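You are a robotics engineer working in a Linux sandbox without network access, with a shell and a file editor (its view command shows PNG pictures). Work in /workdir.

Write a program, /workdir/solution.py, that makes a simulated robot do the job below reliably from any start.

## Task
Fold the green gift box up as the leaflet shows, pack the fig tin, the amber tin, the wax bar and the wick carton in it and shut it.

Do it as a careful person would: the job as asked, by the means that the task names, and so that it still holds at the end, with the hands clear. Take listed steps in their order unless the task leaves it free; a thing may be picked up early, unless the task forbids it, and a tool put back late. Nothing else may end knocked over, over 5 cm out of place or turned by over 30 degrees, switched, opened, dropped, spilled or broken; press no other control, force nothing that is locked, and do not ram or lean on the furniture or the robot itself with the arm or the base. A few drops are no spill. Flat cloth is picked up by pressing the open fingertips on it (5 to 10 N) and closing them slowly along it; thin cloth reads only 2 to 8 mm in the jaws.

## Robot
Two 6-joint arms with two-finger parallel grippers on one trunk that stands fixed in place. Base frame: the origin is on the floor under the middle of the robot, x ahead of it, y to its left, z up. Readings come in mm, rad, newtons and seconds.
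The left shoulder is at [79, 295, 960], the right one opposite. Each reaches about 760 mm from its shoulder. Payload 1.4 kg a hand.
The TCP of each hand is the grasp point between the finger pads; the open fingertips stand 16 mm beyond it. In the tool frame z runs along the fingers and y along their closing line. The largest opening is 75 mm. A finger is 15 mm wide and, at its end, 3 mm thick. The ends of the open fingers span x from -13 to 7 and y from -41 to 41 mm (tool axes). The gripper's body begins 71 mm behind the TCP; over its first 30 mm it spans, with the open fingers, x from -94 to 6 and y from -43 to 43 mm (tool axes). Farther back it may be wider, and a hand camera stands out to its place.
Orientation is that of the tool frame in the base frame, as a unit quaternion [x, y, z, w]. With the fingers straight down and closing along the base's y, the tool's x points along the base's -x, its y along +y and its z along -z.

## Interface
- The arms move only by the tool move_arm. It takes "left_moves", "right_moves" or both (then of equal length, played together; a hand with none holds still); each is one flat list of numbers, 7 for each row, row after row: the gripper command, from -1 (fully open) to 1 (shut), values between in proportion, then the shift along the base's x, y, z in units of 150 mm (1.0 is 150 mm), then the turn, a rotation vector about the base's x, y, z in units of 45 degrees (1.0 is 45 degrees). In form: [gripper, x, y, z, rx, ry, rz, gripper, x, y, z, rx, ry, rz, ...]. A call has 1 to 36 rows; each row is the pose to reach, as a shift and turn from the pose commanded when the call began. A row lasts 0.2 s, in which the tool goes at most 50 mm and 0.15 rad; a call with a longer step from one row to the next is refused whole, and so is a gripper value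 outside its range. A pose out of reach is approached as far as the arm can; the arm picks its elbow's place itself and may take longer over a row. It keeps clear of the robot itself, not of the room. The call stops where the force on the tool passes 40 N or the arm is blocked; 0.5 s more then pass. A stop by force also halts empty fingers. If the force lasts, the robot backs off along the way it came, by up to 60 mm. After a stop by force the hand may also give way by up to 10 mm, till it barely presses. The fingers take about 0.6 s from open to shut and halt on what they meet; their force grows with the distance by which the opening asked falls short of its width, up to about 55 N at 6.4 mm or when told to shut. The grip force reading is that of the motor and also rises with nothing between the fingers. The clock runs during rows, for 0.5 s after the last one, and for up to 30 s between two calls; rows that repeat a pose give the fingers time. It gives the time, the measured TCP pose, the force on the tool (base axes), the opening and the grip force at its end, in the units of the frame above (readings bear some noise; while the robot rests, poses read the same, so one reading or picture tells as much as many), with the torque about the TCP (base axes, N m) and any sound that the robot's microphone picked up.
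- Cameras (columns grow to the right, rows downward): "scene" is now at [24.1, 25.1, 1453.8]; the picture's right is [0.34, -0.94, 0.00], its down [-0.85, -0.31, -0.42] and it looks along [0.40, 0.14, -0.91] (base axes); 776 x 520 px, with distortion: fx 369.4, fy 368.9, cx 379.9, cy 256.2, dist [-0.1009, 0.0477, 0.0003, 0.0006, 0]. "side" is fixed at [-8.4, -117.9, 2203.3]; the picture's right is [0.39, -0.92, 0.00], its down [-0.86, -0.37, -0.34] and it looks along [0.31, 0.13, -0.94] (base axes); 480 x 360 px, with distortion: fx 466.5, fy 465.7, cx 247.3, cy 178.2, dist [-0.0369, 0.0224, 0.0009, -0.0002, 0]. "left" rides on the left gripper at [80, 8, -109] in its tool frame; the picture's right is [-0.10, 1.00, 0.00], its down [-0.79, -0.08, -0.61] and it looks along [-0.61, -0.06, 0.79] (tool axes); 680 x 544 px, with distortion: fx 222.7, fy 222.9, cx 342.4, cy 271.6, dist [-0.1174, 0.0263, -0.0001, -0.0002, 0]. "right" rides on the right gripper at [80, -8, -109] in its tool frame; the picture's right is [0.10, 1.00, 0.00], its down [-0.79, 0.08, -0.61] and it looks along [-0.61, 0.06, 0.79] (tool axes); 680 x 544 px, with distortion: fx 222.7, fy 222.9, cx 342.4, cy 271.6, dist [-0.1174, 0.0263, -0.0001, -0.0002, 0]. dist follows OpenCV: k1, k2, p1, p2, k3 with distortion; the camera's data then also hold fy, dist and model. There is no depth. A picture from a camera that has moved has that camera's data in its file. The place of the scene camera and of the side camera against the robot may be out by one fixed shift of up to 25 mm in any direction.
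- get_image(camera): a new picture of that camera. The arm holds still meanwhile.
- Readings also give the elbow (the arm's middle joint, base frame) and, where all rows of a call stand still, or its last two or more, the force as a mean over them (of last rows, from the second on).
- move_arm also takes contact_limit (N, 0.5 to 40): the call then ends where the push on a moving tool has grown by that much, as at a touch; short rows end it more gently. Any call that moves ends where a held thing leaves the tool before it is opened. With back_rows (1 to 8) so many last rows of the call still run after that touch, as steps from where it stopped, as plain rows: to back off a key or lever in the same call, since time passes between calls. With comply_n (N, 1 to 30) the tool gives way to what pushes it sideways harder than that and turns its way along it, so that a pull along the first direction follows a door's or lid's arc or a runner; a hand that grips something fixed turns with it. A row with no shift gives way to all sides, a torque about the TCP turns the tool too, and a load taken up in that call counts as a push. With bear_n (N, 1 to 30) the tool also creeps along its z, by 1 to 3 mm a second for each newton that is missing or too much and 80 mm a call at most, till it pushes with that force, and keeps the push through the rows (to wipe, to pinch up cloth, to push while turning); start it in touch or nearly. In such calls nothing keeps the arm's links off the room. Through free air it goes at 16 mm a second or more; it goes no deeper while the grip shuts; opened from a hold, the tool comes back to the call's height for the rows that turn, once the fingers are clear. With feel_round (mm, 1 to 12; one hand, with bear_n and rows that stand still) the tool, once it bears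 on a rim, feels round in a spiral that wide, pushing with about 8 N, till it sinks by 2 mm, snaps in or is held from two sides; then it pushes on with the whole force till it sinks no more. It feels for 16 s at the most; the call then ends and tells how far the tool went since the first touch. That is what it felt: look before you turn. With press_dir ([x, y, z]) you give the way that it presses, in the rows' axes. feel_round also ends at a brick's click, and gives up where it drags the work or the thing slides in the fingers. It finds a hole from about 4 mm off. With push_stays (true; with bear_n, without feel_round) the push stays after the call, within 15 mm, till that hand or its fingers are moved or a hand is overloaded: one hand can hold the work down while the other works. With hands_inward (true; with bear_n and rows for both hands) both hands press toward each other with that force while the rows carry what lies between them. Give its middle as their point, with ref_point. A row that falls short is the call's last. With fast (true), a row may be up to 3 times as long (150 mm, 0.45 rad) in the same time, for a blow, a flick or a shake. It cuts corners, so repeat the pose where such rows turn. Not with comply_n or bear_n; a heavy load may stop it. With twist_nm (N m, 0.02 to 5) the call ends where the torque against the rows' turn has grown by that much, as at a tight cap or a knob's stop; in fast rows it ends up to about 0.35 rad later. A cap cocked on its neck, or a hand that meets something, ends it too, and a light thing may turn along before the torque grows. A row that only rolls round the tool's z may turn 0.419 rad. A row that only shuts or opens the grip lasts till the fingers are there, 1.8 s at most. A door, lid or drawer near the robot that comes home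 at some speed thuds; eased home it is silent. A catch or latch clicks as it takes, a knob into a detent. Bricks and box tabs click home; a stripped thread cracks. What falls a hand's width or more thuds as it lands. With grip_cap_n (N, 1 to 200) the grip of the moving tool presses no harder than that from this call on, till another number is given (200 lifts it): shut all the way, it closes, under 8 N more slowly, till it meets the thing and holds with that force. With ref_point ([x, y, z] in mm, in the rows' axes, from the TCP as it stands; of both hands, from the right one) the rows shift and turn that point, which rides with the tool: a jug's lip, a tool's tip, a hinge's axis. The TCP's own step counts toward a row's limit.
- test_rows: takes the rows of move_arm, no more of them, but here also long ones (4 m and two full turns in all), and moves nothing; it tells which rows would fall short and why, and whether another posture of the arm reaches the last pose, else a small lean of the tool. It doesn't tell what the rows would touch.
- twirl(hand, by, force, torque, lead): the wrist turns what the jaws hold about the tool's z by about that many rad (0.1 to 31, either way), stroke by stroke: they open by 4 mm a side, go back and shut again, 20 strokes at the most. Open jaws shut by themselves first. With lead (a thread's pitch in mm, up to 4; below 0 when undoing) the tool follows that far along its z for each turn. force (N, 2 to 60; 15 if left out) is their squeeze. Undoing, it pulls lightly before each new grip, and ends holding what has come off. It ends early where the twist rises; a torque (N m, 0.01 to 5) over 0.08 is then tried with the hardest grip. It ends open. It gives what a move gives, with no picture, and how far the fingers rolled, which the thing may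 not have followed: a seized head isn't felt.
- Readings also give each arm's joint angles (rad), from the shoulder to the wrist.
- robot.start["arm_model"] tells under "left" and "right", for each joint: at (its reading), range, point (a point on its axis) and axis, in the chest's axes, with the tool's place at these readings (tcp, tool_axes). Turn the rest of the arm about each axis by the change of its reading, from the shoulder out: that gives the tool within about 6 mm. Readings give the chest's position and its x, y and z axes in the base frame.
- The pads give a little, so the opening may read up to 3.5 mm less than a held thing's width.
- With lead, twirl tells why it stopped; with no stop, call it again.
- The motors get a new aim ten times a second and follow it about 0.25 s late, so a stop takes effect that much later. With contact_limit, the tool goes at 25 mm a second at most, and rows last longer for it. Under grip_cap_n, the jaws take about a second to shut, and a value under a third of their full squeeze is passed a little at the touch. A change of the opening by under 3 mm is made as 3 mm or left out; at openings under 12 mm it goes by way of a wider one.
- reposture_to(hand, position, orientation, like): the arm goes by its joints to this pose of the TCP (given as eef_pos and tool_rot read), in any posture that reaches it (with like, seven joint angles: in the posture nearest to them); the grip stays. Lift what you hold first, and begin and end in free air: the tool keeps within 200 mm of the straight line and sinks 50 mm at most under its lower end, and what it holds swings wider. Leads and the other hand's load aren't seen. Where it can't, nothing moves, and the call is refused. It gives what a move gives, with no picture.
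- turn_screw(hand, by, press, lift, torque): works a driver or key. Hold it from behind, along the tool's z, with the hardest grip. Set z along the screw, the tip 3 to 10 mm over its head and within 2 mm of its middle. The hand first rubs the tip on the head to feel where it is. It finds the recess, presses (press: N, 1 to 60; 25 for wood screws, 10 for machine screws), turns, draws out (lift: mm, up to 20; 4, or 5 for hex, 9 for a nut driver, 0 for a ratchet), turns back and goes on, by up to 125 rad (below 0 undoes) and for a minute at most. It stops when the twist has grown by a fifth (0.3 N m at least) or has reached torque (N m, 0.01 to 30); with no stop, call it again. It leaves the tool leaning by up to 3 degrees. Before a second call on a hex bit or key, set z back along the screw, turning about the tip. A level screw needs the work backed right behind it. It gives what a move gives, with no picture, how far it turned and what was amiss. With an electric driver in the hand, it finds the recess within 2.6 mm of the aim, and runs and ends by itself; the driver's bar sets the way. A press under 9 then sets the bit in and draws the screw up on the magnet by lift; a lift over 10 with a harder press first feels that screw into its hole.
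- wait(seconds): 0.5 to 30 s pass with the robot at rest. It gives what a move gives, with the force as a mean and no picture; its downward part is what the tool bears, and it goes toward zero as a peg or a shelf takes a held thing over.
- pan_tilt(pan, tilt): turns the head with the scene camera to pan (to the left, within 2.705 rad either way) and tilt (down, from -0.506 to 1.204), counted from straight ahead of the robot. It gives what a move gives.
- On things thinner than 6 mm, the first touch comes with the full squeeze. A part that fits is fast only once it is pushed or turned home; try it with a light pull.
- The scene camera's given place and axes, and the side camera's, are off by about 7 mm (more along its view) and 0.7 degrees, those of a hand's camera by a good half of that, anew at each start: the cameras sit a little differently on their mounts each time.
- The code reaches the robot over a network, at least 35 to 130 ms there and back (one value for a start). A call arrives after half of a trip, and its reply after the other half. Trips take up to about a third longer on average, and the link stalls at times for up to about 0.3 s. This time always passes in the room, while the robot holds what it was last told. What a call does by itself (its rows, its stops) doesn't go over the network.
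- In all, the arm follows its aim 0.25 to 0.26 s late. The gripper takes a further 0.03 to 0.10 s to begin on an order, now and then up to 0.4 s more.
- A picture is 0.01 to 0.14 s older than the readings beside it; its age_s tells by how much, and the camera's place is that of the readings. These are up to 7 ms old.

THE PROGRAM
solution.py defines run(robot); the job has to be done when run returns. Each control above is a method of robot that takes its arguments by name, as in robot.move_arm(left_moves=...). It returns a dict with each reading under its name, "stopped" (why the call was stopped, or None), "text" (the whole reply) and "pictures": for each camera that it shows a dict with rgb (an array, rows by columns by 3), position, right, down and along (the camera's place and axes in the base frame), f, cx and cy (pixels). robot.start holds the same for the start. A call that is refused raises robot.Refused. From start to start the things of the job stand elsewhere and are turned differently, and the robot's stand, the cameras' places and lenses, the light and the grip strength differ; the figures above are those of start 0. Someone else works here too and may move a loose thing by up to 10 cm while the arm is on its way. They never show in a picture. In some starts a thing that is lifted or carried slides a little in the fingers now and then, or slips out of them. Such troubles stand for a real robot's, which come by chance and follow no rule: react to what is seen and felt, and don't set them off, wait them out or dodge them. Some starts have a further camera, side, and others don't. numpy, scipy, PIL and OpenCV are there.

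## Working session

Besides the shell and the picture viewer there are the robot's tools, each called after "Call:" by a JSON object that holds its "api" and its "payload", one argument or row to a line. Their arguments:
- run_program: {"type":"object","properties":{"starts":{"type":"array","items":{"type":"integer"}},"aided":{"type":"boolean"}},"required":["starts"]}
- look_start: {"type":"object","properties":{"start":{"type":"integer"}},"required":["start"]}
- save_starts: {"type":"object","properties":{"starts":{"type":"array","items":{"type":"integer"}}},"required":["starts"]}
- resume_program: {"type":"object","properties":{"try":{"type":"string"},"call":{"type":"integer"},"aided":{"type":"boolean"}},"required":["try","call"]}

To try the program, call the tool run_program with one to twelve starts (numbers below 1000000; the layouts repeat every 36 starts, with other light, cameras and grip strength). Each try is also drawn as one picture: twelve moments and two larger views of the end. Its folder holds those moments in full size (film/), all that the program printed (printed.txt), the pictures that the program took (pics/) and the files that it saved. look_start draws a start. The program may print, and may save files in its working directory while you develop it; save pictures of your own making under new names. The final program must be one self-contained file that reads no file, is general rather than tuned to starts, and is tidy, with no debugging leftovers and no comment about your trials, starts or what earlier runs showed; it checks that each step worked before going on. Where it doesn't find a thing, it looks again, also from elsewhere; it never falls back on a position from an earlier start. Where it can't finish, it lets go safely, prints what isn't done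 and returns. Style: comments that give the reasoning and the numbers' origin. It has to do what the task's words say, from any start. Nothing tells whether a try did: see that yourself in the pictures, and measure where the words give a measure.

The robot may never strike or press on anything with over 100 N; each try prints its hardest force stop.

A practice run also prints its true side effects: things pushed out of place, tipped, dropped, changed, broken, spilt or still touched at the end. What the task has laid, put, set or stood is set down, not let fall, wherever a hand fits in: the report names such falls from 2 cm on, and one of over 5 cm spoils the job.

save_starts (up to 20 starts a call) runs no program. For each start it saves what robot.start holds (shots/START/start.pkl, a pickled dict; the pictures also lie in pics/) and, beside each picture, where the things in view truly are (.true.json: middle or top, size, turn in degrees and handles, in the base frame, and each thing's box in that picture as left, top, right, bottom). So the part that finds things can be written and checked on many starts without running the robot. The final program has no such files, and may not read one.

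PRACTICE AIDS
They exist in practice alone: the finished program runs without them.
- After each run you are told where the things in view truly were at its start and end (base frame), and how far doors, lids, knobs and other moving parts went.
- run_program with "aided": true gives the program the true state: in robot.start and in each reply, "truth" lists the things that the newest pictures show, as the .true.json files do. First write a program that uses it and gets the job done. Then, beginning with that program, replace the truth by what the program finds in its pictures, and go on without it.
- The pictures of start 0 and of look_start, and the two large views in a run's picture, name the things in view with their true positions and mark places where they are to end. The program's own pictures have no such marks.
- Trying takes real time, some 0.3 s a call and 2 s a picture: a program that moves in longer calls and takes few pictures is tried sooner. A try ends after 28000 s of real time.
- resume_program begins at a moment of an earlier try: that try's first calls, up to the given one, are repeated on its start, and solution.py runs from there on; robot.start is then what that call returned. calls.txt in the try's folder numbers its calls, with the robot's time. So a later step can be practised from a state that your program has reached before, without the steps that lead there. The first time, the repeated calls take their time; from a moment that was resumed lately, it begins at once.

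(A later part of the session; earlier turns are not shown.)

```bash
cd /workdir && cat new/f_steps*
```

```text
def haul(rig):
    """Slides the box to its stand, held by a standing side; a wide turn takes several holds."""
    for _ in range(7):
        if rig.at_stand(12, 4):
            return

        def grasp(side, roll, nod, f, depth, angle=90, width=None, lift=0):
            x, y, yaw = rig.placed() + f * (rig.stand - rig.placed())
            tip, M = (WALL - depth) * ray(angle) + (0, HALF_V, lift), np.diag([1, SIDE[side], 1])
            R = rz(yaw) @ M @ rx(angle - 90) @ M @ rz(roll) @ ry(-nod) @ DOWN
            return (x, y, rig.box()[1][2]) + rz(yaw) @ M @ tip - R @ TIP, R, width, np.zeros(6)

        steps, options = np.linspace(0, 1, 13), []
        for name, side, roll, nod in product(HANDS, HANDS, (0, 180), (0, 15, 30)):
            angle = rig.folds[side + " side"]
            if angle > 60:
                margins = np.minimum.accumulate([min(margin(rig, name, *grasp(side, roll, nod, f, depth, a)[:2])
                                                     for depth in (28, -30) for a in {90, 90 if f else angle}) for f in steps])
                n = (margins > 0.7).sum()
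                options.append((n, min(margins[n - 1], 1.5) - nod / 30 + (side == "left"), name, (side, roll, nod), angle))
        n, _, name, how, angle = max(options)
        if n < 2:
            break
        hand, steps = Hand(rig, name), steps[:n]
        rig.park(OTHER[name])
        hand.go(*hand.rise(), grasp(*how, 0, -30, angle, 40))
        hand.look()
        hand.go(grasp(*how, 0, 28, angle), step=15)
        hand.grip(0)
        hand.go(grasp(*how, 0, 28, angle), rest=3)
        hand.go(*(grasp(*how, f, 28, lift=3) for f in steps), grasp(*how, steps[-1], 28), step=20, turn=0.08)
        rig.place(rig.placed() + steps[-1] * (rig.stand - rig.placed()))
        rig.unsure(5, 3)
        hand.grip(40)
        hand.go(grasp(*how, 0, 28), grasp(*how, 0, 28), grasp(*how, 0, -30), step=15)
        hand.look()
        hand.park()
    raise Unfinished("the box could not be moved to where the hands can work on it")


# ---------------------------------------------------------------- the goods

# Places in the box (u, v), in the order of packing, and the hand that packs each. They leave 18 mm to
# the sides for the fingers and the wings, and 11 mm to the front wall for the flap.
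SEATS = {"fig tin": (-26, -40, "right"), "amber tin": (31, -40, "right"), "wax bar": (3, 48.5, "left"), "wick carton": (3, 6.5, "left")}
GRIP_HEIGHT, PACK_NOD = 3, 20


def across(name):
    return np.ptp(GOODS[name][0][:, 1])


def top_rim(name, pose):
    """Points round the top of a thing that lies at a pose."""
    top = GOODS[name][0][GOODS[name][0][:, 2] > 0]
    if len(top) == 4:
        top = np.vstack([np.linspace(top[i], top[j], 8) for i, j in ((0, 1), (1, 3), (3, 2), (2, 0))])
    return top * (1, 1, 2) @ rz(pose[2]).T + (*pose[:2], TABLE)


def over(rig, place, z, yaw, nod, width=None):
    """A waypoint with the fingertips z over a place of the table; the hand faces and leans toward yaw."""
    R = rz(yaw) @ ry(-nod) @ DOWN
    return np.array([*place[:2], rig.box()[1][2] + z]) - R @ TIP, R, width, np.zeros(6)


def seat(rig, name):
    """The pose of a thing in the box; its yaw is also the way that the hand faces as it puts it there."""
    (u, v, hand), (B, origin) = SEATS[name], rig.box()
    return np.array([*(origin + B @ (u, v, 0))[:2], rig.placed()[2] + 180 * (hand == "right")])


def seat_moves(rig):
    for name, (*_, hand) in SEATS.items():
        pose = seat(rig, name)
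        rig.move({hand: [over(rig, pose, z, pose[2], PACK_NOD) for z in (75, GRIP_HEIGHT)]})
        rig.park(hand)


def obstacles(rig, name):
    """Points on the standing card and on the other goods."""
    rims = rig.rims()
    return np.vstack([rims[rims[:, 2] > TABLE + 6], *(top_rim(other, pose) for other, pose in rig.goods.items() if other != name),
                      (0, 0, 0)])


def shortfall(points, others, gap):
    """How much higher points would have to be to clear all others that lie within a gap of them in plan."""
    return ((others[:, 2] + 6 - points[:, 2:]) * (cdist(points[:, :2], others[:, :2]) < gap)).max()


def grip_margin(rig, name, hand, place, yaw, nod, others):
    """How safely a hand can come down round a thing at a place."""
    p, R = over(rig, place, GRIP_HEIGHT, yaw, nod)[:2]
    fingers = np.array([(x, side * (across(name) / 2 + 13), z) for side in (-1, 1) for x, z in ((2, 16), (-8, 6), (-25, -15), (2, -15))])
    if shortfall(p + HULL @ R.T, others, 28) > 0 or shortfall(p + fingers @ R.T, others, 10) > 0:
        return -1
    return min(1.5, margin(rig, hand, p, R), margin(rig, hand, p + 60 * Z, R))


def hidden(rig, name, hand, pose, yaw, nod):
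    """The share of a thing that the card hides from the camera of a hand that stands over it."""
    (p, R, *_), (B, origin) = over(rig, pose, 55, yaw, nod), rig.box()
    return sight_lines(frames(rig.folds), (p + R @ EYE - origin) @ B, (top_rim(name, pose) - origin) @ B)[0].mean()


def grips(rig, name, hand, pose, nods):
    """The ways (margin, yaw, nod) to take a thing that lies at a pose, best first."""
    others, ways = obstacles(rig, name), []
    for yaw, nod in product(range(-180, 180, 20) if "tin" in name else (pose[2], pose[2] + 180), nods):
        value = grip_margin(rig, name, hand, pose, yaw, nod, others)
        if value > 0 and hidden(rig, name, hand, pose, yaw, nod) > 0.15:
            value = 0.05 + value / 100
        ways.append((value * (1 - abs(nod - PACK_NOD) / 150 - abs(wrap(yaw)) / 3000), yaw, nod))
    return sorted(ways, reverse=True)


def sight(rig, name, view, least=0.8):
    pose, goodness = locate_good(view, name, lambda place: inside_table(rig, place) > 0)
    if goodness > least:
        rig.goods[name] = pose
    return goodness > least


def find_goods(rig, names):
    """Looks for things from ever more places, till each has been seen in full."""
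    missing, views = set(names), []

    def search(camera):
        if missing:
            views.append(rig.over_table(camera))
            missing.difference_update([name for name in missing if sight(rig, name, views[-1])])

    for camera in ("scene", *HANDS):
        search(camera)
    if missing:
        unclamp(rig)
        rig.stand_back()
        for camera in ("scene", *HANDS):
            search(camera)
    for hand, (x, y, yaw) in product(HANDS, ((300, 260, -60), (300, 100, 0), (400, 260, -30), (330, 100, 70))):
        waypoint = over(rig, (x, SIDE[hand] * y), 190, SIDE[hand] * yaw, 0, 75)
        if missing and margin(rig, hand, *waypoint[:2]) > 0.5:
            rig.park(OTHER[hand])
            rig.move({hand: [waypoint]})
            search(hand)
    for name in missing:
        if not any(sight(rig, name, view, least) for least in (0.72, 0.6) for view in views):
            raise Unfinished(f"the {name} is not to be seen")


def holds(rig, name, hand):
    return abs(rig.opening(hand) - across(name) + 1) < 4


def fetch(rig, name, hand, yaw, nod):
    """Takes hold of a thing after a last look from close by. Returns its yaw against the hand's."""
    before, arm = rig.goods[name], Hand(rig, hand)
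    rig.park(OTHER[hand])
    arm.go(*arm.rise(), over(rig, before, rig.ceiling(), yaw, nod, across(name) + 22), over(rig, before, 55, yaw, nod), grip_cap_n=200)
    seen = sight(rig, name, rig.over_table(hand), 0.72) or hidden(rig, name, hand, before, yaw, nod) > 0.15
    if not seen or np.linalg.norm((rig.goods[name] - before)[:2]) > 25:
        raise Blocked(f"the {name} is not where it was")
    pose = rig.goods[name]
    yaw += 0 if "tin" in name else wrap(pose[2] - yaw, 180)
    arm.go(over(rig, pose, 32, yaw, nod), over(rig, pose, 12, yaw, nod), step=10, rest=0)
    arm.go(over(rig, pose, GRIP_HEIGHT, yaw, nod), step=2.5)
    arm.grip(0)
    # 12 N hold all four things and leave no dent in the wax or the carton.
    arm.go(over(rig, pose, GRIP_HEIGHT, yaw, nod), rest=5, grip_cap_n=12)
    if not holds(rig, name, hand):
        raise Blocked(f"the {name} is not between the fingers")
    rig.load = name, hand, np.array([*pose[:2], yaw]), nod
    return yaw


def carry(rig, name, hand, start, end, nod, lowest, detours=()):
    """Carries a held thing from one pose to over another, on the way that is the lowest."""
    others, options = obstacles(rig, name), []
    for detour in ([], *([d] for d in detours)):
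        corners = [start, *([*d[:2], end[2]] for d in detour), end]
        way = [over(rig, pose, 0, pose[2], nod) for pose in corners]
        poses = [between(a[:2], b[:2], f) for a, b in zip(way, way[1:]) for f in np.linspace(0, 1, 15)]
        load = (GOODS[name][0] + (0, 0, 9 - GRIP_HEIGHT)) @ ry(-nod) @ DOWN + TIP
        z = max(lowest, *(shortfall(p + np.vstack([HULL, load]) @ R.T, others, 28) + 8 for p, R in poses))
        options.append((z + 5 * len(detour) + 200 * (min(margin(rig, hand, p + z * Z, R) for p, R, *_ in way) < 0.2), z, corners))
    _, z, corners = min(options, key=lambda option: option[0])
    rig.move({hand: [over(rig, pose, z, pose[2], nod) for pose in corners]}, step=25, carrying=True)


def set_down(rig, name, hand, pose, nod, opening):
    arm = Hand(rig, hand)
    arm.go(over(rig, pose, 30, pose[2], nod), over(rig, pose, 14, pose[2], nod), step=12, rest=0, carrying=True)
    arm.go(over(rig, pose, GRIP_HEIGHT, pose[2], nod), step=2.5, carrying=True)
    arm.grip(rig.opening(hand) + opening)
    rig.load = None
    arm.go(over(rig, pose, GRIP_HEIGHT + 1, pose[2], nod), rest=3, grip_cap_n=200)
    arm.go(over(rig, pose, 70, pose[2], nod), step=15)
    rig.goods[name] = pose


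def clearance(name, pose, zone):
    return cdist(np.vstack([top_rim(name, pose)[:, :2], pose[:2]]), zone).min()


def plan_aside(rig, name, now, later):
    """The hand, its grip and the pose for a thing that has to leave a zone, and if it can also a later one."""
    hand, start, others = SEATS[name][2], rig.goods[name], obstacles(rig, name)
    ways = grips(rig, name, hand, start, (-30, -15, 0, 10, 20, 30, 40))
    spots = PLAN[::5, ::5, :2].reshape(-1, 2)
    spots = spots[inside_table(rig, spots) > 38]
    gaps = [cKDTree(zone).query(spots)[0] - across(name) / 2 for zone in (now, later, others[:, :2])]
    worth = np.minimum(gaps[0], 30) / 15 + np.minimum(gaps[1], 30) / 20 - np.linalg.norm(spots - start[:2], axis=1) / 1000
    best = -np.inf, None
    for k in np.argsort(-worth):
        if worth[k] + 1.5 < best[0]:
            break
        if gaps[0][k] > 5 and gaps[2][k] > 28 and np.linalg.norm(spots[k] - SHOULDER[:2] * (1, -SIDE[hand])) < 650:
            for yaw in range(-135, 136, 30):
                pose = np.array([*spots[k], yaw])
                if grip_margin(rig, name, hand, pose, yaw, PACK_NOD, others) > 0.3:
                    spare = min(clearance(name, pose, now), 30) / 15 + min(clearance(name, pose, later), 30) / 20 \
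                        - np.linalg.norm(pose[:2] - start[:2]) / 1000
                    for value, *grip in {way[2]: way for way in ways[::-1] if way[0] > 0}.values():
                        value = spare + 1.5 * min(1, value, *(grip_margin(rig, name, hand, pose, yaw, nod, others) for nod in {grip[1], PACK_NOD}))
                        best = max(best, (value, (hand, *grip, pose)), key=lambda option: option[0])
    if best[1] is None:
        raise Unfinished(f"there is no place to put the {name} out of the way")
    return best[1]


def put_aside(rig, name, now, later):
    hand, yaw, nod, pose = plan_aside(rig, name, now, later)
    yaw = fetch(rig, name, hand, yaw, nod)
    carry(rig, name, hand, [*rig.goods[name][:2], yaw], pose, nod, 25)
    set_down(rig, name, hand, pose, nod, 16)


def in_box(rig, name):
    B, origin = rig.box()
    return (np.abs((top_rim(name, rig.goods[name]) - origin) @ B)[:, :2] < (HALF_U + 4, HALF_V + 4)).all()


def overhang(rig, name, hand, view):
    """How far the middle of a held thing lies ahead of the fingertips: it is looked for as if it still lay on the table."""
    (p, R, *_), (Rm, tm) = over(rig, (0, 0), GRIP_HEIGHT, 0, PACK_NOD), rig.mount[hand]
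    view.R, view.t = R @ Rm, p + R @ tm - rig.x[BOX][2] * Z
    pose, goodness = locate_good(view, name, lambda place: np.hypot(*place) < 20)
    log("   overhang", pose, "%.2f" % goodness)
    return np.clip(pose[0], -7, 7) if goodness > 0.7 else 0


def pack_one(rig, name):
    hand, (B, origin) = SEATS[name][2], rig.box()
    value, yaw, nod = grips(rig, name, hand, rig.goods[name], [PACK_NOD])[0]
    if value < 0.1:
        return put_aside(rig, name, rig.rims()[:, :2], rig.rims()[:, :2])
    yaw = fetch(rig, name, hand, yaw, nod)
    carry(rig, name, hand, [*rig.goods[name][:2], yaw], seat(rig, name), nod, 70, [origin + B @ (u, v, 0) for u in (0, 60) for v in (-150, 150)])
    view = rig.picture(hand)
    rig.look(hand, view=view)
    pose = seat(rig, name)
    set_down(rig, name, hand, pose - overhang(rig, name, hand, view) * heading(pose[2]), nod, 6)
    sight(rig, name, rig.over_table(hand))


# ---------------------------------------------------------------- the job

def let_go(rig):
    """Puts back what is carried, opens the fingers and takes both hands away."""
    if rig.load:
        (name, hand, pose, nod), rig.load = rig.load, None
        if holds(rig, name, hand):
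            with suppress(Blocked):
                rig.move({hand: [*Hand(rig, hand).rise(), over(rig, pose, rig.ceiling(), pose[2], nod)]}, step=25, carrying=True)
                set_down(rig, name, hand, pose, nod, 16)
    for hand in HANDS:
        if hand not in rig.parked:
            arm = Hand(rig, hand)
            arm.grip(75 if rig.opening(hand) > 4 else 30 * (rig.opening(hand) > 0.7))
            with suppress(Blocked):
                arm.go(arm.rise()[0], rest=3, grip_cap_n=200)
    for hand in HANDS:
        try:
            rig.park(hand)
        except Blocked:
            rig.jump(hand, (np.array([260, SIDE[hand] * 370, 1000]), DOWN))
            rig.parked.add(hand)
    rig.clamped = False


def inspect(rig, guesses=({},)):
    """Measures the box with the hands away; if it is not where it was, it is searched on the whole table."""
    rig.park("right")
    if not rig.clamped:
        rig.park("left")
    rig.unsure(3, 2)
    loose = {fold: 6 for guess in guesses for fold in guess}
    try:
        if rig.look("scene", loose, guesses):
            return
    except Blocked:
        pass
    unclamp(rig)
    rig.stand_back()
    view = rig.over_table("scene")
    pose = locate_box(view, rig.folds, rig.placed())[0]
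    rig.place((*pose[:2], wrap(pose[2] + 90) - 90))
    rig.unsure(8, 2)
    try:
        rig.look("scene", loose, guesses, view)
    except Blocked:
        raise Unfinished("the box is not in any state that is known")


def attempt(rig, what, step, check, tries=4):
    """Does a step till its check, which looks for itself, is content."""
    for count in range(tries):
        try:
            step(count)
        except Blocked as why:
            print(f"{what}: {why}")
            let_go(rig)
        if check():
            return
    raise Unfinished(f"could not {what}")


def fold_step(rig, fold, step, least):
    """A step that leaves a fold at an angle of at least so many degrees. It may also move the one that this hangs on."""
    def check():
        rig.play[fold], parent = 2, PANELS[fold][0]
        inspect(rig, [{**guess, **({parent: rig.folds[parent]} if parent in rig.play else {})} for guess in near(fold, 60, 60)])
        return rig.folds[fold] > least

    attempt(rig, f"fold the {fold}", step, check)


def make_room(rig, now, later):
    """Puts aside the goods that lie in a zone of the table."""
    def away(name):
        return clearance(name, rig.goods[name], now) > 4

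    def check(name):
        if not sight(rig, name, rig.over_table(SEATS[name][2])):
            find_goods(rig, [name])
        return away(name)

    for _ in GOODS:
        names = [name for name in GOODS if not away(name)]
        if names:
            name = max(names, key=lambda name: grips(rig, name, SEATS[name][2], rig.goods[name], (0, 20))[0][0])
            attempt(rig, f"put the {name} aside", lambda _: put_aside(rig, name, now, later), lambda: check(name), 6)


def survey(rig):
    """Finds the blank, the table and the leaflet, and calibrates both arms on the blank."""
    for hand in HANDS:
        view, (p, R) = View(rig.robot.start["pictures"][hand]), rig.reading(hand)
        rig.mount[hand] = fit_mount(view, R.T @ view.R, (view.t - p) @ R)[:2]
    rig.stand_back()
    rig.read(rig.robot.pan_tilt(pan=0.0, tilt=1.05))
    view = rig.over_table("scene")
    pose = locate_box(view, {}, (400, 0))[0]
    rig.place((*pose[:2], wrap(pose[2] + 90) - 90))
    rig.unsure(20, 2)
    rig.P[BOX, BOX][2, 2] = 9
    rig.look("scene", view=view)

    def find_site():
        rig.leaflet = locate_leaflet(rig.over_table("scene", view), rig.placed())[0]
        rig.table = locate_table(view, [rig.placed()[:2], rig.leaflet[:2]])

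    find_site()
    for name in HANDS:
        hand = Hand(rig, name, -rig.placed()[2])
        for place, R in (((0, 100, 130), lean(0, 0)), ((-100, 80, 60), lean(-70, 25, -100)),
                         ((60, 100, 70), lean(-90, 30, 30)), ((-20, 40, 50), lean(90, 15))):
            options = (hand.at(np.add(place, (dx, dy, 0)), R) for dx, dy in sorted(product(range(-160, 121, 40), (-80, -40, 0, 40, 80)), key=np.linalg.norm))
            waypoint = next((option for option in options if margin(rig, name, *option[:2]) > 1), None)
            if waypoint:
                hand.go(waypoint)
                hand.look()
        hand.park()
    find_site()
    find_goods(rig, [name for name in GOODS if not sight(rig, name, view)])


def plan(rig):
    """Chooses who stands the first side up where the blank lies, and a stand for the box in each later
    stage. Returns that choice, the stands, and the zone of the table that each stage needs."""
    pose = rig.placed()

    def best(move, side, folds, *more):
        ways = sorted(product(HANDS, (0, 180), (0, 15, 30), *more), key=lambda how: (how[0] != side) + np.abs(how[2:]) @ (0.07, 0.01)[:len(how) - 2])
        found = -np.inf, None
        for rank, how in enumerate(ways):
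            price = 0.4 * rank / len(ways)
            if 1 - price > found[0]:
                value = Rehearsal(pose, folds, lambda r: move(r, side, *how)).margin(rig, pose, found[0] + price) - price
                found = max(found, (value, how), key=lambda option: option[0])
        return found

    options = [(side, best(pry, side, {}), best(sweep, side, {side + " side": 10}, (0, -70, 70, -130, 160))) for side in HANDS]
    side, (_, prying), (_, sweeping) = max(options, key=lambda option: min(option[1][0], option[2][0]))
    first = side, prying, sweeping
    rehearsal = Rehearsal(pose, {}, lambda r: side_moves(r, *first))
    stands, zones = {"first side": pose}, {"first side": rehearsal.footprint(pose)}
    rig.margins["first side"] = rehearsal.margin(rig, pose)

    def each(*moves):
        def do(r):
            for move, *how in moves:
                move(r, *how)
                r.parked = set(HANDS) - ({"left"} if r.clamped else set())
        return do

    # The lid needs 285 mm to swing round to the right, and the tins a strip beyond that.
    y = max(20, rig.table[1] + 365)
    second = OTHER[first[0]]
    sides = {side + " side": 90 for side in HANDS}
    ears = {fold: 90 for fold in FOLDS if "side" in fold or "ear" in fold}
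    tray = {**ears, **dict.fromkeys(LOCKED, 90), "back wall": 32}
    stages = [("ears", {first[0] + " side": 90, first[0] + " front ear": -33, first[0] + " back ear": -33}, (385, y - 20, 0), each((side_moves, second), *((ear_moves, *how) for how in product(HANDS, (-1, 1))))),
              ("walls", ears, (380, y, -88), each((front_moves,), (back_moves,))),
              *((name, tray, (370, 0, yaw), each((bend_moves, name))) for name, (_, _, yaw, _) in LID_FOLDS.items()),
              ("lid", {**tray, **dict.fromkeys(LID_FOLDS, 60)}, (370, 20, -88),
               each((flatten_moves, "left wing"), (flatten_moves, "right wing"), (seat_moves,), (shut_moves,)))]
    for name, folds, wish, moves in stages:
        rehearsal = Rehearsal((0, 0, wish[2]), folds, moves)
        before, pose = pose, choose_stand(rig, rehearsal, np.array(wish))
        flat = swept({**folds, "back wall": 0}, pose, pose) if name == "lid" else np.zeros((0, 2))
        stands[name], zones[name] = pose, np.vstack([rehearsal.footprint(pose), swept(folds, before, pose), flat])
        rig.margins[name] = rehearsal.margin(rig, pose)
    return first, stands, zones


def begin(rig, stage):
    """Clears the table for a stage."""
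    rig.stand, now = rig.stands[stage], rig.zones.pop(stage)
    make_room(rig, now, np.vstack([now, *rig.zones.values()]))


def stage_survey(rig):
    survey(rig)
    rig.margins = {}
    rig.first, rig.stands, rig.zones = plan(rig)


def stage_sides(rig):
    begin(rig, "first side")
    first, second = rig.first[0], OTHER[rig.first[0]]
    fold_step(rig, first + " side", lambda count: side_moves(rig, *rig.first), 78)
    begin(rig, "ears")
    fold_step(rig, second + " side", lambda count: (haul(rig), side_moves(rig, second)), 78)


def stage_ears(rig):
    for side, (end, ear) in product(HANDS, ((-1, " front ear"), (1, " back ear"))):
        fold_step(rig, side + ear, lambda count: (haul(rig), ear_moves(rig, side, end)), 65)


def stage_turn(rig):
    begin(rig, "walls")
    attempt(rig, "turn the box", lambda count: haul(rig), lambda: rig.at_stand(12, 4))


def stage_front(rig):
    def check():
        inspect(rig, [dict(zip(LOCKED, angles)) for angles in ((90, 90, 90), *product((3, 25, 50), (3, 30, 55), (3, 30, 60)))])
        return rig.folds["front wall"] > 82 and "click" in rig.heard

    attempt(rig, "fold and lock the front wall", lambda count: (haul(rig), front_moves(rig)), check, 1)
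    rig.folds.update(dict.fromkeys(LOCKED, 90))
    rig.play = {fold: sd for fold, sd in rig.play.items() if fold not in LOCKED}


def stage_back(rig):
    rig.play["lid"] = 2
    fold_step(rig, "back wall", lambda count: back_moves(rig), 15)
    rig.play["back wall"] = 4


def stage_bend(rig):
    for name in LID_FOLDS:
        begin(rig, name)
        fold_step(rig, name, lambda count: bend_moves(rig, name), 42)


def settle_box(rig):
    if not rig.at_stand(20, 5):
        clamp(rig)
    unclamp(rig)


def stage_wings(rig):
    begin(rig, "lid")
    for name in ("left wing", "right wing"):
        attempt(rig, f"crease the {name}", lambda count: (settle_box(rig), flatten_moves(rig, name)), lambda: rig.folds[name] > 90)


def stage_pack(rig):
    def check(name):
        if not in_box(rig, name):
            find_goods(rig, [name])
        return in_box(rig, name)

    for name in SEATS:
        attempt(rig, f"pack the {name}", lambda count: pack_one(rig, name), lambda: check(name), 8)


def stage_shut(rig):
    open_ = {fold: rig.folds[fold] for fold in ("back wall", "lid", *LID_FOLDS)}

    def check():
        inspect(rig, [{fold: 90 for fold in open_}, *({**open_, "back wall": wall, "lid": lid} for wall in (30, 50, 70) for lid in (0, 20, 40, 60))])
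        return rig.folds["back wall"] + rig.folds["lid"] > 174

    inspect(rig)
    attempt(rig, "shut the lid", lambda count: shut_moves(rig), check, 3)


STAGES = [stage_survey, stage_sides, stage_ears, stage_turn, stage_front, stage_back, stage_bend, stage_wings, stage_pack, stage_shut]
```

```bash
cd /workdir && ./F 104 28 24; cat new/c_rig.py
```

```text
177  l [-58 -60 36] is [-59 -60 39] F [-7 2 18] w21.6 g10  iw=31
187  l [-59 -60 36] is [-61 -58 38] F [-3 -0 8] w17.1 g7  lfe=90 rfe=90 wt=99 BOX[384 19 741 -88 0]
188  l [-59 -60 36] is [-61 -58 38] F [-3 0 6] w14.0 g11  iw=45
189  l [-52 -60 12] is [-52 -61 13] F [-3 -3 4] w29.1 g1  iw=51
190  l [-55 -60 11] is [-57 -61 8] F [-2 -1 3] w28.3 g1  iw=60
191  l [-59 -60 11] is [-60 -60 8] F [2 2 2] w19.6 g9  TIP [-48.1 3.5] [90.6 81.1 85.0]
193  l [-61 -60 13] is [-64 -62 6] F [3 2 -3] w11.8 g1  TIP [-57.6 3.3] [89.6 72.3 104.9]
194  l [-64 -60 11] is [-65 -64 6] F [-4 -3 2] w12.3 g4  TIP [-58.1 3.2] [89.7 72.1 105.8]
195  l [-66 -60 10] is [-67 -64 6] F [-3 -1 3] w12.6 g4  TIP [-60.1 3.2] [89.8 72.3 107.9]
196  l [-66 -60 9] is [-68 -63 6] F [-2 -3 4] w12.6 g6  TIP [-60.1 3.2] [89.8 72.3 107.9]
197  l [-66 -60 8] is [-69 -63 5] F [1 2 5] w13.2 g8  TIP [-60.1 3.2] [89.9 72.3 108.0]
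198  l [-67 -60 7] is [-68 -64 5] F [-1 1 6] w13.7 g10  TIP [-60.0 3.0] [90.5 73.7 106.5]
199  l [-67 -60 6] is [-67 -64 5] F [-1 1 5] w14.3 g14  TIP [-60.0 2.8] [90.5 75.0 105.3]
200  l [-67 -60 5] is [-66 -63 5] F [-3 -2 5] w13.2 g8  TIP [-60.1 2.8] [90.5 75.7 104.7]
202  l [-65 -60 4] is [-66 -62 3] F [2 4 4] w11.5 g0  TIP [-60.0 2.6] [90.4 77.6 102.7]
203  l [-62 -60 3] is [-67 -61 3] F [1 2 4] w11.5 g0  TIP [-59.7 2.5] [90.3 78.3 101.7]
204  l [-58 -60 7] is [-62 -62 6] F [-2 -1 -1] w19.6 g0  TIP [-58.9 2.5] [90.2 78.6 100.4]
205  l [-62 55 70] is [-73 40 67] F [-5 -8 -0] ['the right forearm leant on something, up to 7 N'] TIP [-58.9 2.5] [89.5 79.1
   look 206 l  131/154 [4 -7 -1] box [386 17] -88 off [1 -3 -2] -0.3 fw=89(90) iw=99(100) wt=82(79) 
207  l [-61 55 50] is [-62 57 50] F [0 -0 1]  TIP [-58.9 2.5] [89.5 79.3 99.7]
208  l [-61 55 50] is [-63 57 48] F [-1 -1 9] ['heard: click, click'] TIP [-58.9 2.0] [89.5 84.6 94.5]
209  l [-61 55 50] is [-63 57 47] F [-1 -2 16]  TIP [-58.9 1.7] [89.5 87.3 91.9]
210  l [-61 55 50] is [-63 55 46] F [-1 -0 23]  TIP [-59.6 1.1] [89.8 92.6 87.4]
211  l [-61 55 50] is [-64 52 40] F [-1 -1 28]  TIP [-59.8 1.1] [89.8 92.8 87.4]
# ---------------------------------------------------------------- the robot

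# Measured on the arms: how far each joint trails its command (rad), and its stiffness (N m/rad).
FRICTION = np.array([0.005, 0.012, 0.008, 0.007, 0.006, 0.007])
STIFFNESS = np.array([80, 80, 80, 20, 20, 10.0])

# One Kalman filter holds all that the readings do not tell: each arm's fixed joint errors, a
# smaller part of them that only holds near the posture of the last look, the scene camera's error
# (mm, rad) and the box's pose (mm, rad).
FIXED = {"left": slice(0, 6), "right": slice(6, 12)}
LOCAL = {"left": slice(12, 18), "right": slice(18, 24)}
SCENE, BOX = slice(24, 30), slice(30, 36)
FIXED_SD = np.radians([1, 1, 1, 2.5, 2.5, 2.5])
LOCAL_SD = np.radians([0.15, 0.15, 0.2, 0.3, 0.3, 0.3])
SCENE_SD = np.repeat([15, np.radians(1)], 3)
VIEW_SD = np.repeat([0.4, np.radians(0.15)], 3)


def between(a, b, f):
    """The pose that lies the fraction f of the way from a to b, with whatever numbers follow it."""
    return (a[0] + f * (b[0] - a[0]), turned(f * turn_of(b[1] @ a[1].T)) @ a[1],
            *(u + f * (v - u) for u, v in zip(a[2:], b[2:])))


class Blocked(Exception):
    """A move that ended early, or a look that does not show what it should: the step has to begin anew."""


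class Rig:
    """Moves the hands to true poses, given in the box's frame, and keeps track of the box."""

    def __init__(self, robot):
        self.robot = robot
        self.x = np.zeros(36)
        self.P = np.diag(np.r_[FIXED_SD, FIXED_SD, LOCAL_SD, LOCAL_SD, SCENE_SD, np.zeros(6)] ** 2)
        self.folds, self.play = dict.fromkeys(FOLDS, 0.0), {}
        self.parked, self.clamped, self.goods, self.heard = set(), False, {}, ""
        self.table = self.leaflet = self.stand = self.load = None
        self.read(robot.start)
        self.looked_at = dict(self.q)
        self.sent, self.aim, self.slack, self.mount = {}, {}, {}, {}
        for hand in HANDS:
            self.settle(hand, 75)

    def read(self, reply):
        self.reply = reply
        self.heard += str(reply.get("heard", ""))
        self.q = {hand: np.delete(np.array(reply[hand + "_joint angles"]), 2) for hand in HANDS}

    def reading(self, hand):
        return np.array(self.reply[hand + "_eef_pos"]), Rotation.from_quat(self.reply[hand + "_tool_rot"]).as_matrix()

    def opening(self, hand):
        return self.reply[hand + "_grip_width"]

    def force(self, hand):
        return np.array(self.reply.get(hand + "_mean force", self.reply[hand + "_ft_force"])) @ self.box()[0]

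    def settle(self, hand, width):
        """Takes the hand's measured pose as the commanded one, as the robot does after a stop."""
        self.sent[hand] = self.reading(hand)
        self.aim[hand] = (*self.pose(hand), width, np.zeros(6))
        self.slack[hand] = np.zeros(6)

    # ---- what is known

    def nearness(self, hand, q):
        return np.exp(-np.sum((q - self.looked_at[hand]) ** 2) / 1.5)

    def error(self, hand, q, x):
        return x[FIXED[hand]] + self.nearness(hand, q) * x[LOCAL[hand]]

    def pose(self, hand, x=None):
        """The true pose of a TCP in the base frame."""
        return forward(hand, self.q[hand] + self.error(hand, self.q[hand], self.x if x is None else x))

    def box(self, x=None):
        b = (self.x if x is None else x)[BOX]
        return turned([b[3], b[4], 0]) @ turned(b[5] * Z), b[:3] + TABLE * Z

    def where(self, hand, point=TIP):
        """A point of the tool in the box's frame."""
        (p, R), (B, origin) = self.pose(hand), self.box()
        return (p + R @ point - origin) @ B

    def attitude(self, hand):
        return self.box()[0].T @ self.aim[hand][1] @ DOWN

    def placed(self):
        """The box's x, y and yaw."""
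        return np.array([*self.x[BOX][:2], np.degrees(self.x[BOX][5])])

    def place(self, pose):
        self.x[BOX][[0, 1, 5]] = *pose[:2], np.radians(pose[2])

    def at_stand(self, shift, turn):
        off = self.placed() - self.stand
        return np.hypot(*off[:2]) < shift and abs(off[2]) < turn

    def rims(self):
        """Points some 12 mm apart on all rims of the card, in the base frame."""
        B, origin = self.box()
        return rim_points(frames(self.folds), RIM_POINT[::3], RIM_PANEL[::3]) @ B.T + origin

    def ceiling(self):
        """A height over the table at which fingertips pass over all of the card."""
        return max(75, self.rims()[:, 2].max() - TABLE + 25)

    def unsure(self, shift, turn):
        """Allows for the box having slid by about so many mm and degrees."""
        self.P[BOX, BOX] += np.diag([shift, shift, 0, 0, 0, np.radians(turn)]) ** 2

    def camera(self, name, view, x=None):
        """The true axes and place of a camera in the base frame."""
        x = self.x if x is None else x
        if name == "scene":
            return turned(x[SCENE][3:]) @ view.given[0], view.given[1] + x[SCENE][:3]
        (p, R), (Rm, tm) = self.pose(name, x), self.mount[name]
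        return R @ Rm, p + R @ tm

    def picture(self, name):
        view = View(self.robot.get_image(camera=name)["pictures"][name])
        view.given = view.R, view.t
        return view

    def over_table(self, name, view=None):
        """A view with its true pose, counted so that the table top is at its nominal height."""
        view = view or self.picture(name)
        view.R, t = self.camera(name, view)
        view.t = t - self.x[BOX][2] * Z
        return view

    def look(self, name, loose=None, guesses=({},), view=None):
        """Measures the box in a picture, with the folds that have play or are given as loose (by their
        standard deviation). Each guess is a set of angles to start from. Returns the fit."""
        view, loose = view or self.picture(name), {**self.play, **(loose or {})}
        errors = {hand: self.error(hand, self.q[hand], self.x) for hand in HANDS}
        if name in HANDS:
            keep, part = self.nearness(name, self.q[name]), LOCAL[name]
            self.x[part] *= keep
            self.P[part] *= keep
            self.P[:, part] *= keep
            self.P[part, part] += np.diag((1 - keep ** 2) * LOCAL_SD ** 2)
            self.looked_at[name] = self.q[name]

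        def relative(x):
            (R, t), (B, origin) = self.camera(name, view, x), self.box(x)
            return B.T @ R, (t - origin) @ B

        def change(x):
            R, t = relative(x)
            return np.r_[t - t0, turn_of(R @ R0.T)]

        view.R, view.t = R0, t0 = relative(self.x)
        H = np.stack([change(self.x + 1e-4 * e) / 1e-4 for e in np.eye(len(self.x))], 1)
        for seeds in ((0,), range(2 + 16 // len(guesses))):
            doubt = H @ self.P @ H.T + np.diag(VIEW_SD ** 2)
            fit = best_fit(fit_blank(view, doubt, {**self.folds, **guess}, loose, seed) for guess in guesses for seed in seeds)
            self.last = view, fit
            if fit is None or len(fit.fits) < 40:
                return None
            # Right fits find over 70 % of the rims that are in the open, wrong ones under 60 %.
            if fit.fits.mean() > 0.63:
                break
            self.unsure(10, 4)
            loose = {fold: max(sd, 6) for fold, sd in loose.items()}
        else:
            raise Blocked("the box is not as expected")
        correction, left_over, folds = fit[:3]
        gain = self.P @ H.T @ np.linalg.inv(doubt)
        x0 = self.x
        for _ in range(3):
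            self.x = self.x + gain @ (correction - change(self.x) + H @ (self.x - x0)) - (self.x - x0)
        self.P = self.P - gain @ (doubt - left_over) @ gain.T
        self.P = (self.P + self.P.T) / 2
        self.folds = folds
        for hand, (p, R, *rest) in self.aim.items():
            q = inverse(hand, p, R) + self.error(hand, self.q[hand], self.x) - errors[hand]
            self.aim[hand] = (*forward(hand, q), *rest)
        return fit

    # ---- moving

    def at(self, place, attitude, width=None, point=TIP, push=(0, 0, 0)):
        """A waypoint: a point of the tool at a place in the box's frame, pushing there with a force."""
        B, origin = self.box()
        R, force = B @ attitude @ DOWN, B @ push
        return origin + B @ place - R @ point, R, width, np.r_[force, np.cross(R @ point, force) / 1000]

    def sample(self, ways, step, turn):
        """Cuts the hands' ways into rows that keep in time with each other."""
        rows, last = {hand: [] for hand in ways}, {hand: self.aim[hand] for hand in ways}
        for k in range(max(map(len, ways.values()))):
            legs, n = {}, 1
            for hand, way in ways.items():
                a, (p, R, width, wrench) = last[hand], way[min(k, len(way) - 1)]
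                last[hand] = b = p, R, a[2] if width is None else width, wrench
                r, qa, qb = turn_of(R @ a[1].T), inverse(hand, *a[:2]), inverse(hand, p, R)
                # A wide roll goes the way round that the wrist can take, which may be the longer one.
                roll = 0 if qa is None or qb is None else abs(qb[5] - qa[5])
                legs[hand] = a, b, (qa, qb) if roll > 1.5 else None
                n = max(n, np.linalg.norm(p - a[0]) / step,
                        max(np.linalg.norm(r), roll * (roll > 1.5)) / turn + np.linalg.norm((wrench - a[3])[:3]) / 8)
            for hand, (a, b, q) in legs.items():
                for f in np.linspace(0, 1, int(np.ceil(n - 1e-6)) + 1)[1:]:
                    p, R, *rest = between(a, b, f)
                    rows[hand].append((p, forward(hand, q[0] + f * (q[1] - q[0]))[1] if q else R, *rest))
        return rows

    def commands(self, hand, rows):
        """The poses to command so that the soft arm gets to the rows' poses and pushes as asked."""
        def joints(p, R, _, wrench):
            q = inverse(hand, p, R)
            if q is None:
                raise Blocked(f"the {hand} arm is too short")
            _, _, points, axes = chain(hand, q)
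            return q + (np.cross(axes, (p - points) / 1000) @ wrench[:3] + axes @ wrench[3:]) / STIFFNESS

        before, out = joints(*self.aim[hand]), []
        for row in rows:
            q = joints(*row)
            self.slack[hand] = np.clip(self.slack[hand] + 3 * (q - before), -FRICTION, FRICTION)
            before = q
            out.append((*forward(hand, q - self.error(hand, q, self.x) + self.slack[hand]), 1 - row[2] / 37.5))
        return out

    def move(self, ways, step=35, turn=0.12, rest=1, carrying=False, **options):
        """Leads each hand through its waypoints, by at most step mm and turn rad a row."""
        self.parked -= set(ways)
        aims = {hand: r + r[-1:] * rest for hand, r in self.sample(ways, step, turn).items()}
        commands = {hand: self.commands(hand, r) for hand, r in aims.items()}
        done, count = 0, len(next(iter(aims.values())))
        while done < count:
            rows, last = [], {hand: (*self.sent[hand], commands[hand][done][2]) for hand in aims}
            for k in range(done, count):
                now = {hand: c[k] for hand, c in commands.items()}
                # The robot takes 50 mm and 0.15 rad a row at the most, and 36 rows a call.
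                n = 1 + int(max(max(np.linalg.norm(now[hand][0] - last[hand][0]) / 49,
                                    np.linalg.norm(turn_of(now[hand][1] @ last[hand][1].T)) / 0.147) for hand in aims))
                if len(rows) + n > 36:
                    break
                rows += [(k, {hand: between(last[hand], now[hand], (i + 1) / n) for hand in aims}) for i in range(n)]
                last = now
            self.read(self.robot.move_arm(**options, **{hand + "_moves": [
                float(v) for p, R, grip in (row[hand] for _, row in rows)
                for v in (np.clip(grip, -1, 1), *(p - self.sent[hand][0]) / 150, *turn_of(R @ self.sent[hand][1].T) / (np.pi / 4))]
                for hand in aims}))
            options.pop("grip_cap_n", None)
            stop = self.reply["stopped"] or next((f"the {hand} arm falls short" for hand in aims
                                                  if f"{hand} hand out of reach" in self.reply["text"]), "")
            row = re.search(r"in row (\d+)", stop)
            k = rows[min(int(row[1]), len(rows)) - 1 if row else -1][0]
            for hand in aims:
                self.aim[hand], self.sent[hand] = aims[hand][k], last[hand][:2]
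            if not stop:
                done = k + 1
            elif carrying or "left the tool" not in stop:
                for hand in HANDS:
                    self.settle(hand, self.aim[hand][2])
                raise Blocked(stop)
            else:
                # Card that gives way between the fingers is also reported as a thing that has left them.
                # Any stop takes the push off both hands, so the other one gets its command anew.
                for hand in HANDS:
                    aims.setdefault(hand, [self.aim[hand]] * count)
                    commands.setdefault(hand, [(*self.sent[hand], 1 - self.aim[hand][2] / 37.5)] * count)
                    self.sent[hand] = self.reading(hand)
                done = max(k, done + 1) if done < count - 1 else done

    def drive(self, hand, way, most, **options):
        """Leads a hand through waypoints against a load. Their push is only a first guess: after each
        one it is scaled by what makes up for the soft arm's lag, to so many N at the most. Returns the last lag."""
        scale = lag = 1
        for p, R, width, wrench in way:
            force = np.linalg.norm(wrench[:3])
            scale = min(scale, most / force)
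            self.move({hand: [(p, R, width, scale * wrench)]}, **options)
            (at, axes), along = self.pose(hand), wrench[:3] / force
            lag = (p + R @ TIP - at - axes @ TIP) @ along
            _, _, points, axes = chain(hand, self.q[hand])
            give = ((np.cross(axes, at - points) @ along) ** 2 / STIFFNESS).sum() / 1000
            scale = max(0, scale + 0.8 * lag / give / force)
        return lag

    def jump(self, hand, waypoint):
        """Goes through free air by the joints; this also makes the commanded pose exactly known."""
        q = inverse(hand, *waypoint[:2])
        p, R = forward(hand, q - self.error(hand, q, self.x))
        self.read(self.robot.reposture_to(hand=hand, position=p.tolist(), orientation=Rotation.from_matrix(R).as_quat().tolist()))
        self.settle(hand, self.aim[hand][2])
        self.sent[hand], self.aim[hand] = (p, R), (*waypoint[:2], *self.aim[hand][2:])
        self.parked.discard(hand)

    def park(self, hand):
        """Takes a hand up and aside, leaning away from the box so that the scene camera sees all of it."""
        if hand not in self.parked:
            rest = np.array([360, SIDE[hand] * 230, TABLE + self.ceiling() + 55]), rx(-20 * SIDE[hand]) @ DOWN
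            self.move({hand: [*Hand(self, hand).rise(), (*rest, None, np.zeros(6))]})
            self.parked.add(hand)

    def stand_back(self):
        """Takes both arms out of the scene camera's view of the table."""
        for hand in HANDS:
            if self.pose(hand)[0][2] < 940:
                self.park(hand)
            self.jump(hand, (np.array([260, SIDE[hand] * 370, 1000]), DOWN))
            self.parked.add(hand)
```

```bash
cd /workdir && cat new/dev.py
```

```text
import pickle, glob
LOG=open('log.txt','w')
def log(*a): print(*a,file=LOG,flush=True)
np.set_printoptions(linewidth=200,formatter={'float':lambda x:'%.0f'%x})
def f1(v,n=1): return '['+' '.join('%.*f'%(n,x) for x in v)+']'
def short(n): return ''.join(w[0] for w in n.split())
LONG={short(n):n for n in FOLDS}; LONG.update(lf='flap',llw='left wing',rlw='right wing')
def draw(view,folds,sc=1):
    im=cv2.resize(np.clip(view.rgb*min(2.2,150/np.percentile(view.rgb,75)),0,255).astype(np.uint8),None,fx=sc,fy=sc,interpolation=cv2.INTER_CUBIC)
    for n,(Rn,tn) in frames(folds).items():
        poly=PANELS[n][3]; pts=np.vstack([np.linspace(a,b,8) for a,b in zip(poly,np.roll(poly,-1,0))])
        uv=np.clip((view.project(np.c_[pts,0*pts[:,0]]@Rn.T+tn)+.5)*sc-.5,-5000,5000)
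        cv2.polylines(im,[(uv*16).astype(np.int32)],True,(255,0,255),1,cv2.LINE_AA,4)
    return im
class Tap:
    def __init__(s,robot): s.r=robot; s.start=robot.start; s.Refused=robot.Refused; s.truth={}; s.n=0; s.fresh=set(); s.take(robot.start)
    def take(s,r):
        t=r.get('truth') or []
        t=t.get('things',[]) if isinstance(t,dict) else t
        if t: s.fresh={x['name'][15:].replace('lid ','') for x in t}
        for x in t: s.truth[x['name']]=x
    def __getattr__(s,k):
        def f(**kw):
            r=getattr(s.r,k)(**kw); s.n+=1; s.take(r)
            for l in r.get('text','').split('\n'):
                if re.search('click|sound|heard|thud|crack',l): log('    SOUND',s.n,l[:150])
            if r.get('stopped'): log('    STOP',s.n,r['stopped'][11:70])
            return r
        return f
class DevRig(Rig):
    quiet=False; cheat=False
    def restore(s,run,name):
        d=pickle.load(open(sorted(glob.glob(f'/workdir/runs/{run}*/state_{name}.pkl'))[0],'rb')); tr=s.robot.truth
        s.robot.n=d.pop('_n'); s.robot.truth=d.pop('_truth'); s.robot.truth.update(tr); s.__dict__.update(d)
    def save(s,name):
        d={k:v for k,v in s.__dict__.items() if k not in ('robot','reply','last','q')}; d['_n']=s.robot.n; d['_truth']=s.robot.truth
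        pickle.dump(d,open(f'state_{name}.pkl','wb')); log('SAVED',name,'at call',s.robot.n)
    def tfolds(s):
        return {n[15:].replace('lid ','') :t['now'] for n,t in s.robot.truth.items() if n.startswith('green') and 'now' in t}
    def angles(s):
        now={short(n):a for n,a in s.tfolds().items()}; old=s.__dict__.setdefault('told',{}); b=s.robot.truth.get('green gift box')
        out=['%s=%.0f'%(n,a) for n,a in sorted(now.items()) if abs(a-old.get(n,0))>1.4]; old.update({n:a for n,a in now.items() if abs(a-old.get(n,0))>1.4})
        if now.get('fw',0)>80 and now.get('iw',0)>80 and now.get('bw',0)<5:
            a=np.cumsum([now[k] for k in ('fw','wt','iw')]); tip=(-65.5,.75)+sum(l*ruler(x)*(-1,1) for l,x in zip((48.6,5.9,48),a)); out=['TIP',f1(tip),f1([now[k] for k in ('fw','wt','iw')])]
        if b:
            c=np.r_[b['centre'],wrap(b['yaw']+90),b['tilt']]
            if np.abs(c-old.get('box',0)).max()>1.1: out.append('BOX'+str(c)); old['box']=c
        return ' '.join(out)
    def tbox(s):
        b=s.robot.truth.get('green gift box')
        if not b: return ''
        B,o=s.box(); return 'box %s %.0f off %s %.1f%s'%(o[:2],np.degrees(s.x[35]),o+.75*Z-b['centre'],wrap(np.degrees(s.x[35])-b['yaw']-90),' tilt %s'%b['tilt'] if b['tilt'] else '')
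    def look(s,name,loose=None,guesses=({},),view=None):
        p0=s.where(name) if name in HANDS else 0; before=dict(s.folds); fit='RAISED'
        try:
            fit=Rig.look(s,name,loose,guesses,view); return fit
        finally:
            v,f=s.last; tf=s.tfolds()
            pickle.dump((name,s.pic,v.R,v.t,before,s.folds,tf,f and (f.correction,f.folds),s.robot.truth.get('green gift box')),open('look_%03d.pkl'%s.robot.n,'wb'))
            bad=[n for n in FOLDS if n in tf and n in s.robot.fresh and abs(s.folds[n]-tf[n])>5]
            log('   look',s.robot.n,name[0],'NONE' if fit is None else fit if fit=='RAISED' else '','%d/%d'%(f.fits.sum(),len(f.fits)) if f else '',s.where(name)-p0 if name in HANDS else '',s.tbox(),
                ' '.join('%s=%.0f(%.0f)'%(short(n),s.folds[n],tf.get(n,np.nan)) for n in {*(loose or ()),*bad}),'OFF' if bad else '')
    def resid(s,h):
        q=inverse(h,*s.aim[h][:2]); e=q-s.error(h,q,s.x)-s.q[h]
        log('   resid',h[0],1000*e,'slack',f1(s.slack[h]/FRICTION),'q',f1(q))
    def picture(s,name):
        v=Rig.picture(s,name); s.pic=s.robot.n; return v
    def move(s,ways,note='',pt=TIP,**kw):
        B,o=s.box(); rows=s.sample(ways,kw.get('step',30),kw.get('turn',.11))
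        for h in rows:
            m=min(leeway(h,*r[:2]) for r in rows[h])
            if m<0.04: log('LIMIT',h,round(m,2))
        try: Rig.move(s,ways,**kw)
        finally:
            r=s.reply
            extra=[l[:170].replace('hand out of reach, approached as far as the arm can','SHORT') for l in r['text'].split('\n') if not l.startswith(('t:','left_','right_','chest','head','left joints','right joints'))]
            for h in rows:
                p,R=rows[h][-1][:2]
                if extra or note or not s.quiet: log(' .',s.robot.n,note,h[0],(p+R@pt-o)@B,'is',s.where(h,pt),'F',s.force(h),'w%.1f g%.0f'%(s.opening(h),r[h+'_grip_force']),extra or '',s.angles())
def start(robot,state=None):
    r=DevRig(Tap(robot))
    if state: r.restore(*state)
    return r

import time,traceback
_attempt,_sight=attempt,sight
def attempt(rig,what,step,check,tries=4):
    def st(c):
        log('TRY',what,c,'call',rig.robot.n)
        try: step(c)
        except Blocked as e: log('BLOCKED',e); raise
    def ch():
        ok=check(); log('  =>',what,ok,'|',' '.join('%s=%.0f'%(short(n),a) for n,a in rig.tfolds().items() if abs(a)>3)); return ok
    _attempt(rig,what,st,ch,tries)
def sight(rig,name,view,least=0.8):
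    pose,q=locate_good(view,name,lambda place: inside_table(rig,place)>0); t=rig.robot.truth.get(name); b=rig.robot.truth.get('green gift box')
    ok=_sight(rig,name,view,least)
    log('   sight',rig.robot.n,name,'%.2f'%q,pose if pose is not None else '',*(('off',pose[:2]-t['centre'][:2]-(rig.box()[1]-b['centre'])[:2],'z',t['centre'][2],'tilt',t['tilt']) if t and pose is not None else ()))
    return ok
def devrun(robot,state=None,last=None,quiet=False):
    r=start(robot,state); r.quiet=quiet; names=[f.__name__[6:] for f in STAGES]; t0=time.time()
    try:
        for f in STAGES[names.index(state[1])+1 if state else 0:names.index(last)+1 if last else None]:
            f(r); r.save(f.__name__[6:])
            if f is stage_survey: log('PLAN',r.table,r.leaflet,r.first,*('%s%.1f'%(r.stands[n],r.margins[n]) for n in r.margins))
        let_go(r); log('END OK')
    except Exception as e:
        log('END',type(e).__name__,e); log(traceback.format_exc()[-900:] if not isinstance(e,Unfinished) else '')
    r.picture('scene'); b=r.robot.truth.get('green gift box')
    if b: log('FINAL',' '.join('%s=%.0f'%(short(n),a) for n,a in r.tfolds().items()),*[(np.array(t['centre'])-b['centre'])@rz(b['yaw']+90) for t in map(r.robot.truth.get,GOODS) if t],'calls',r.robot.n,'%.0fs'%(time.time()-t0))
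```

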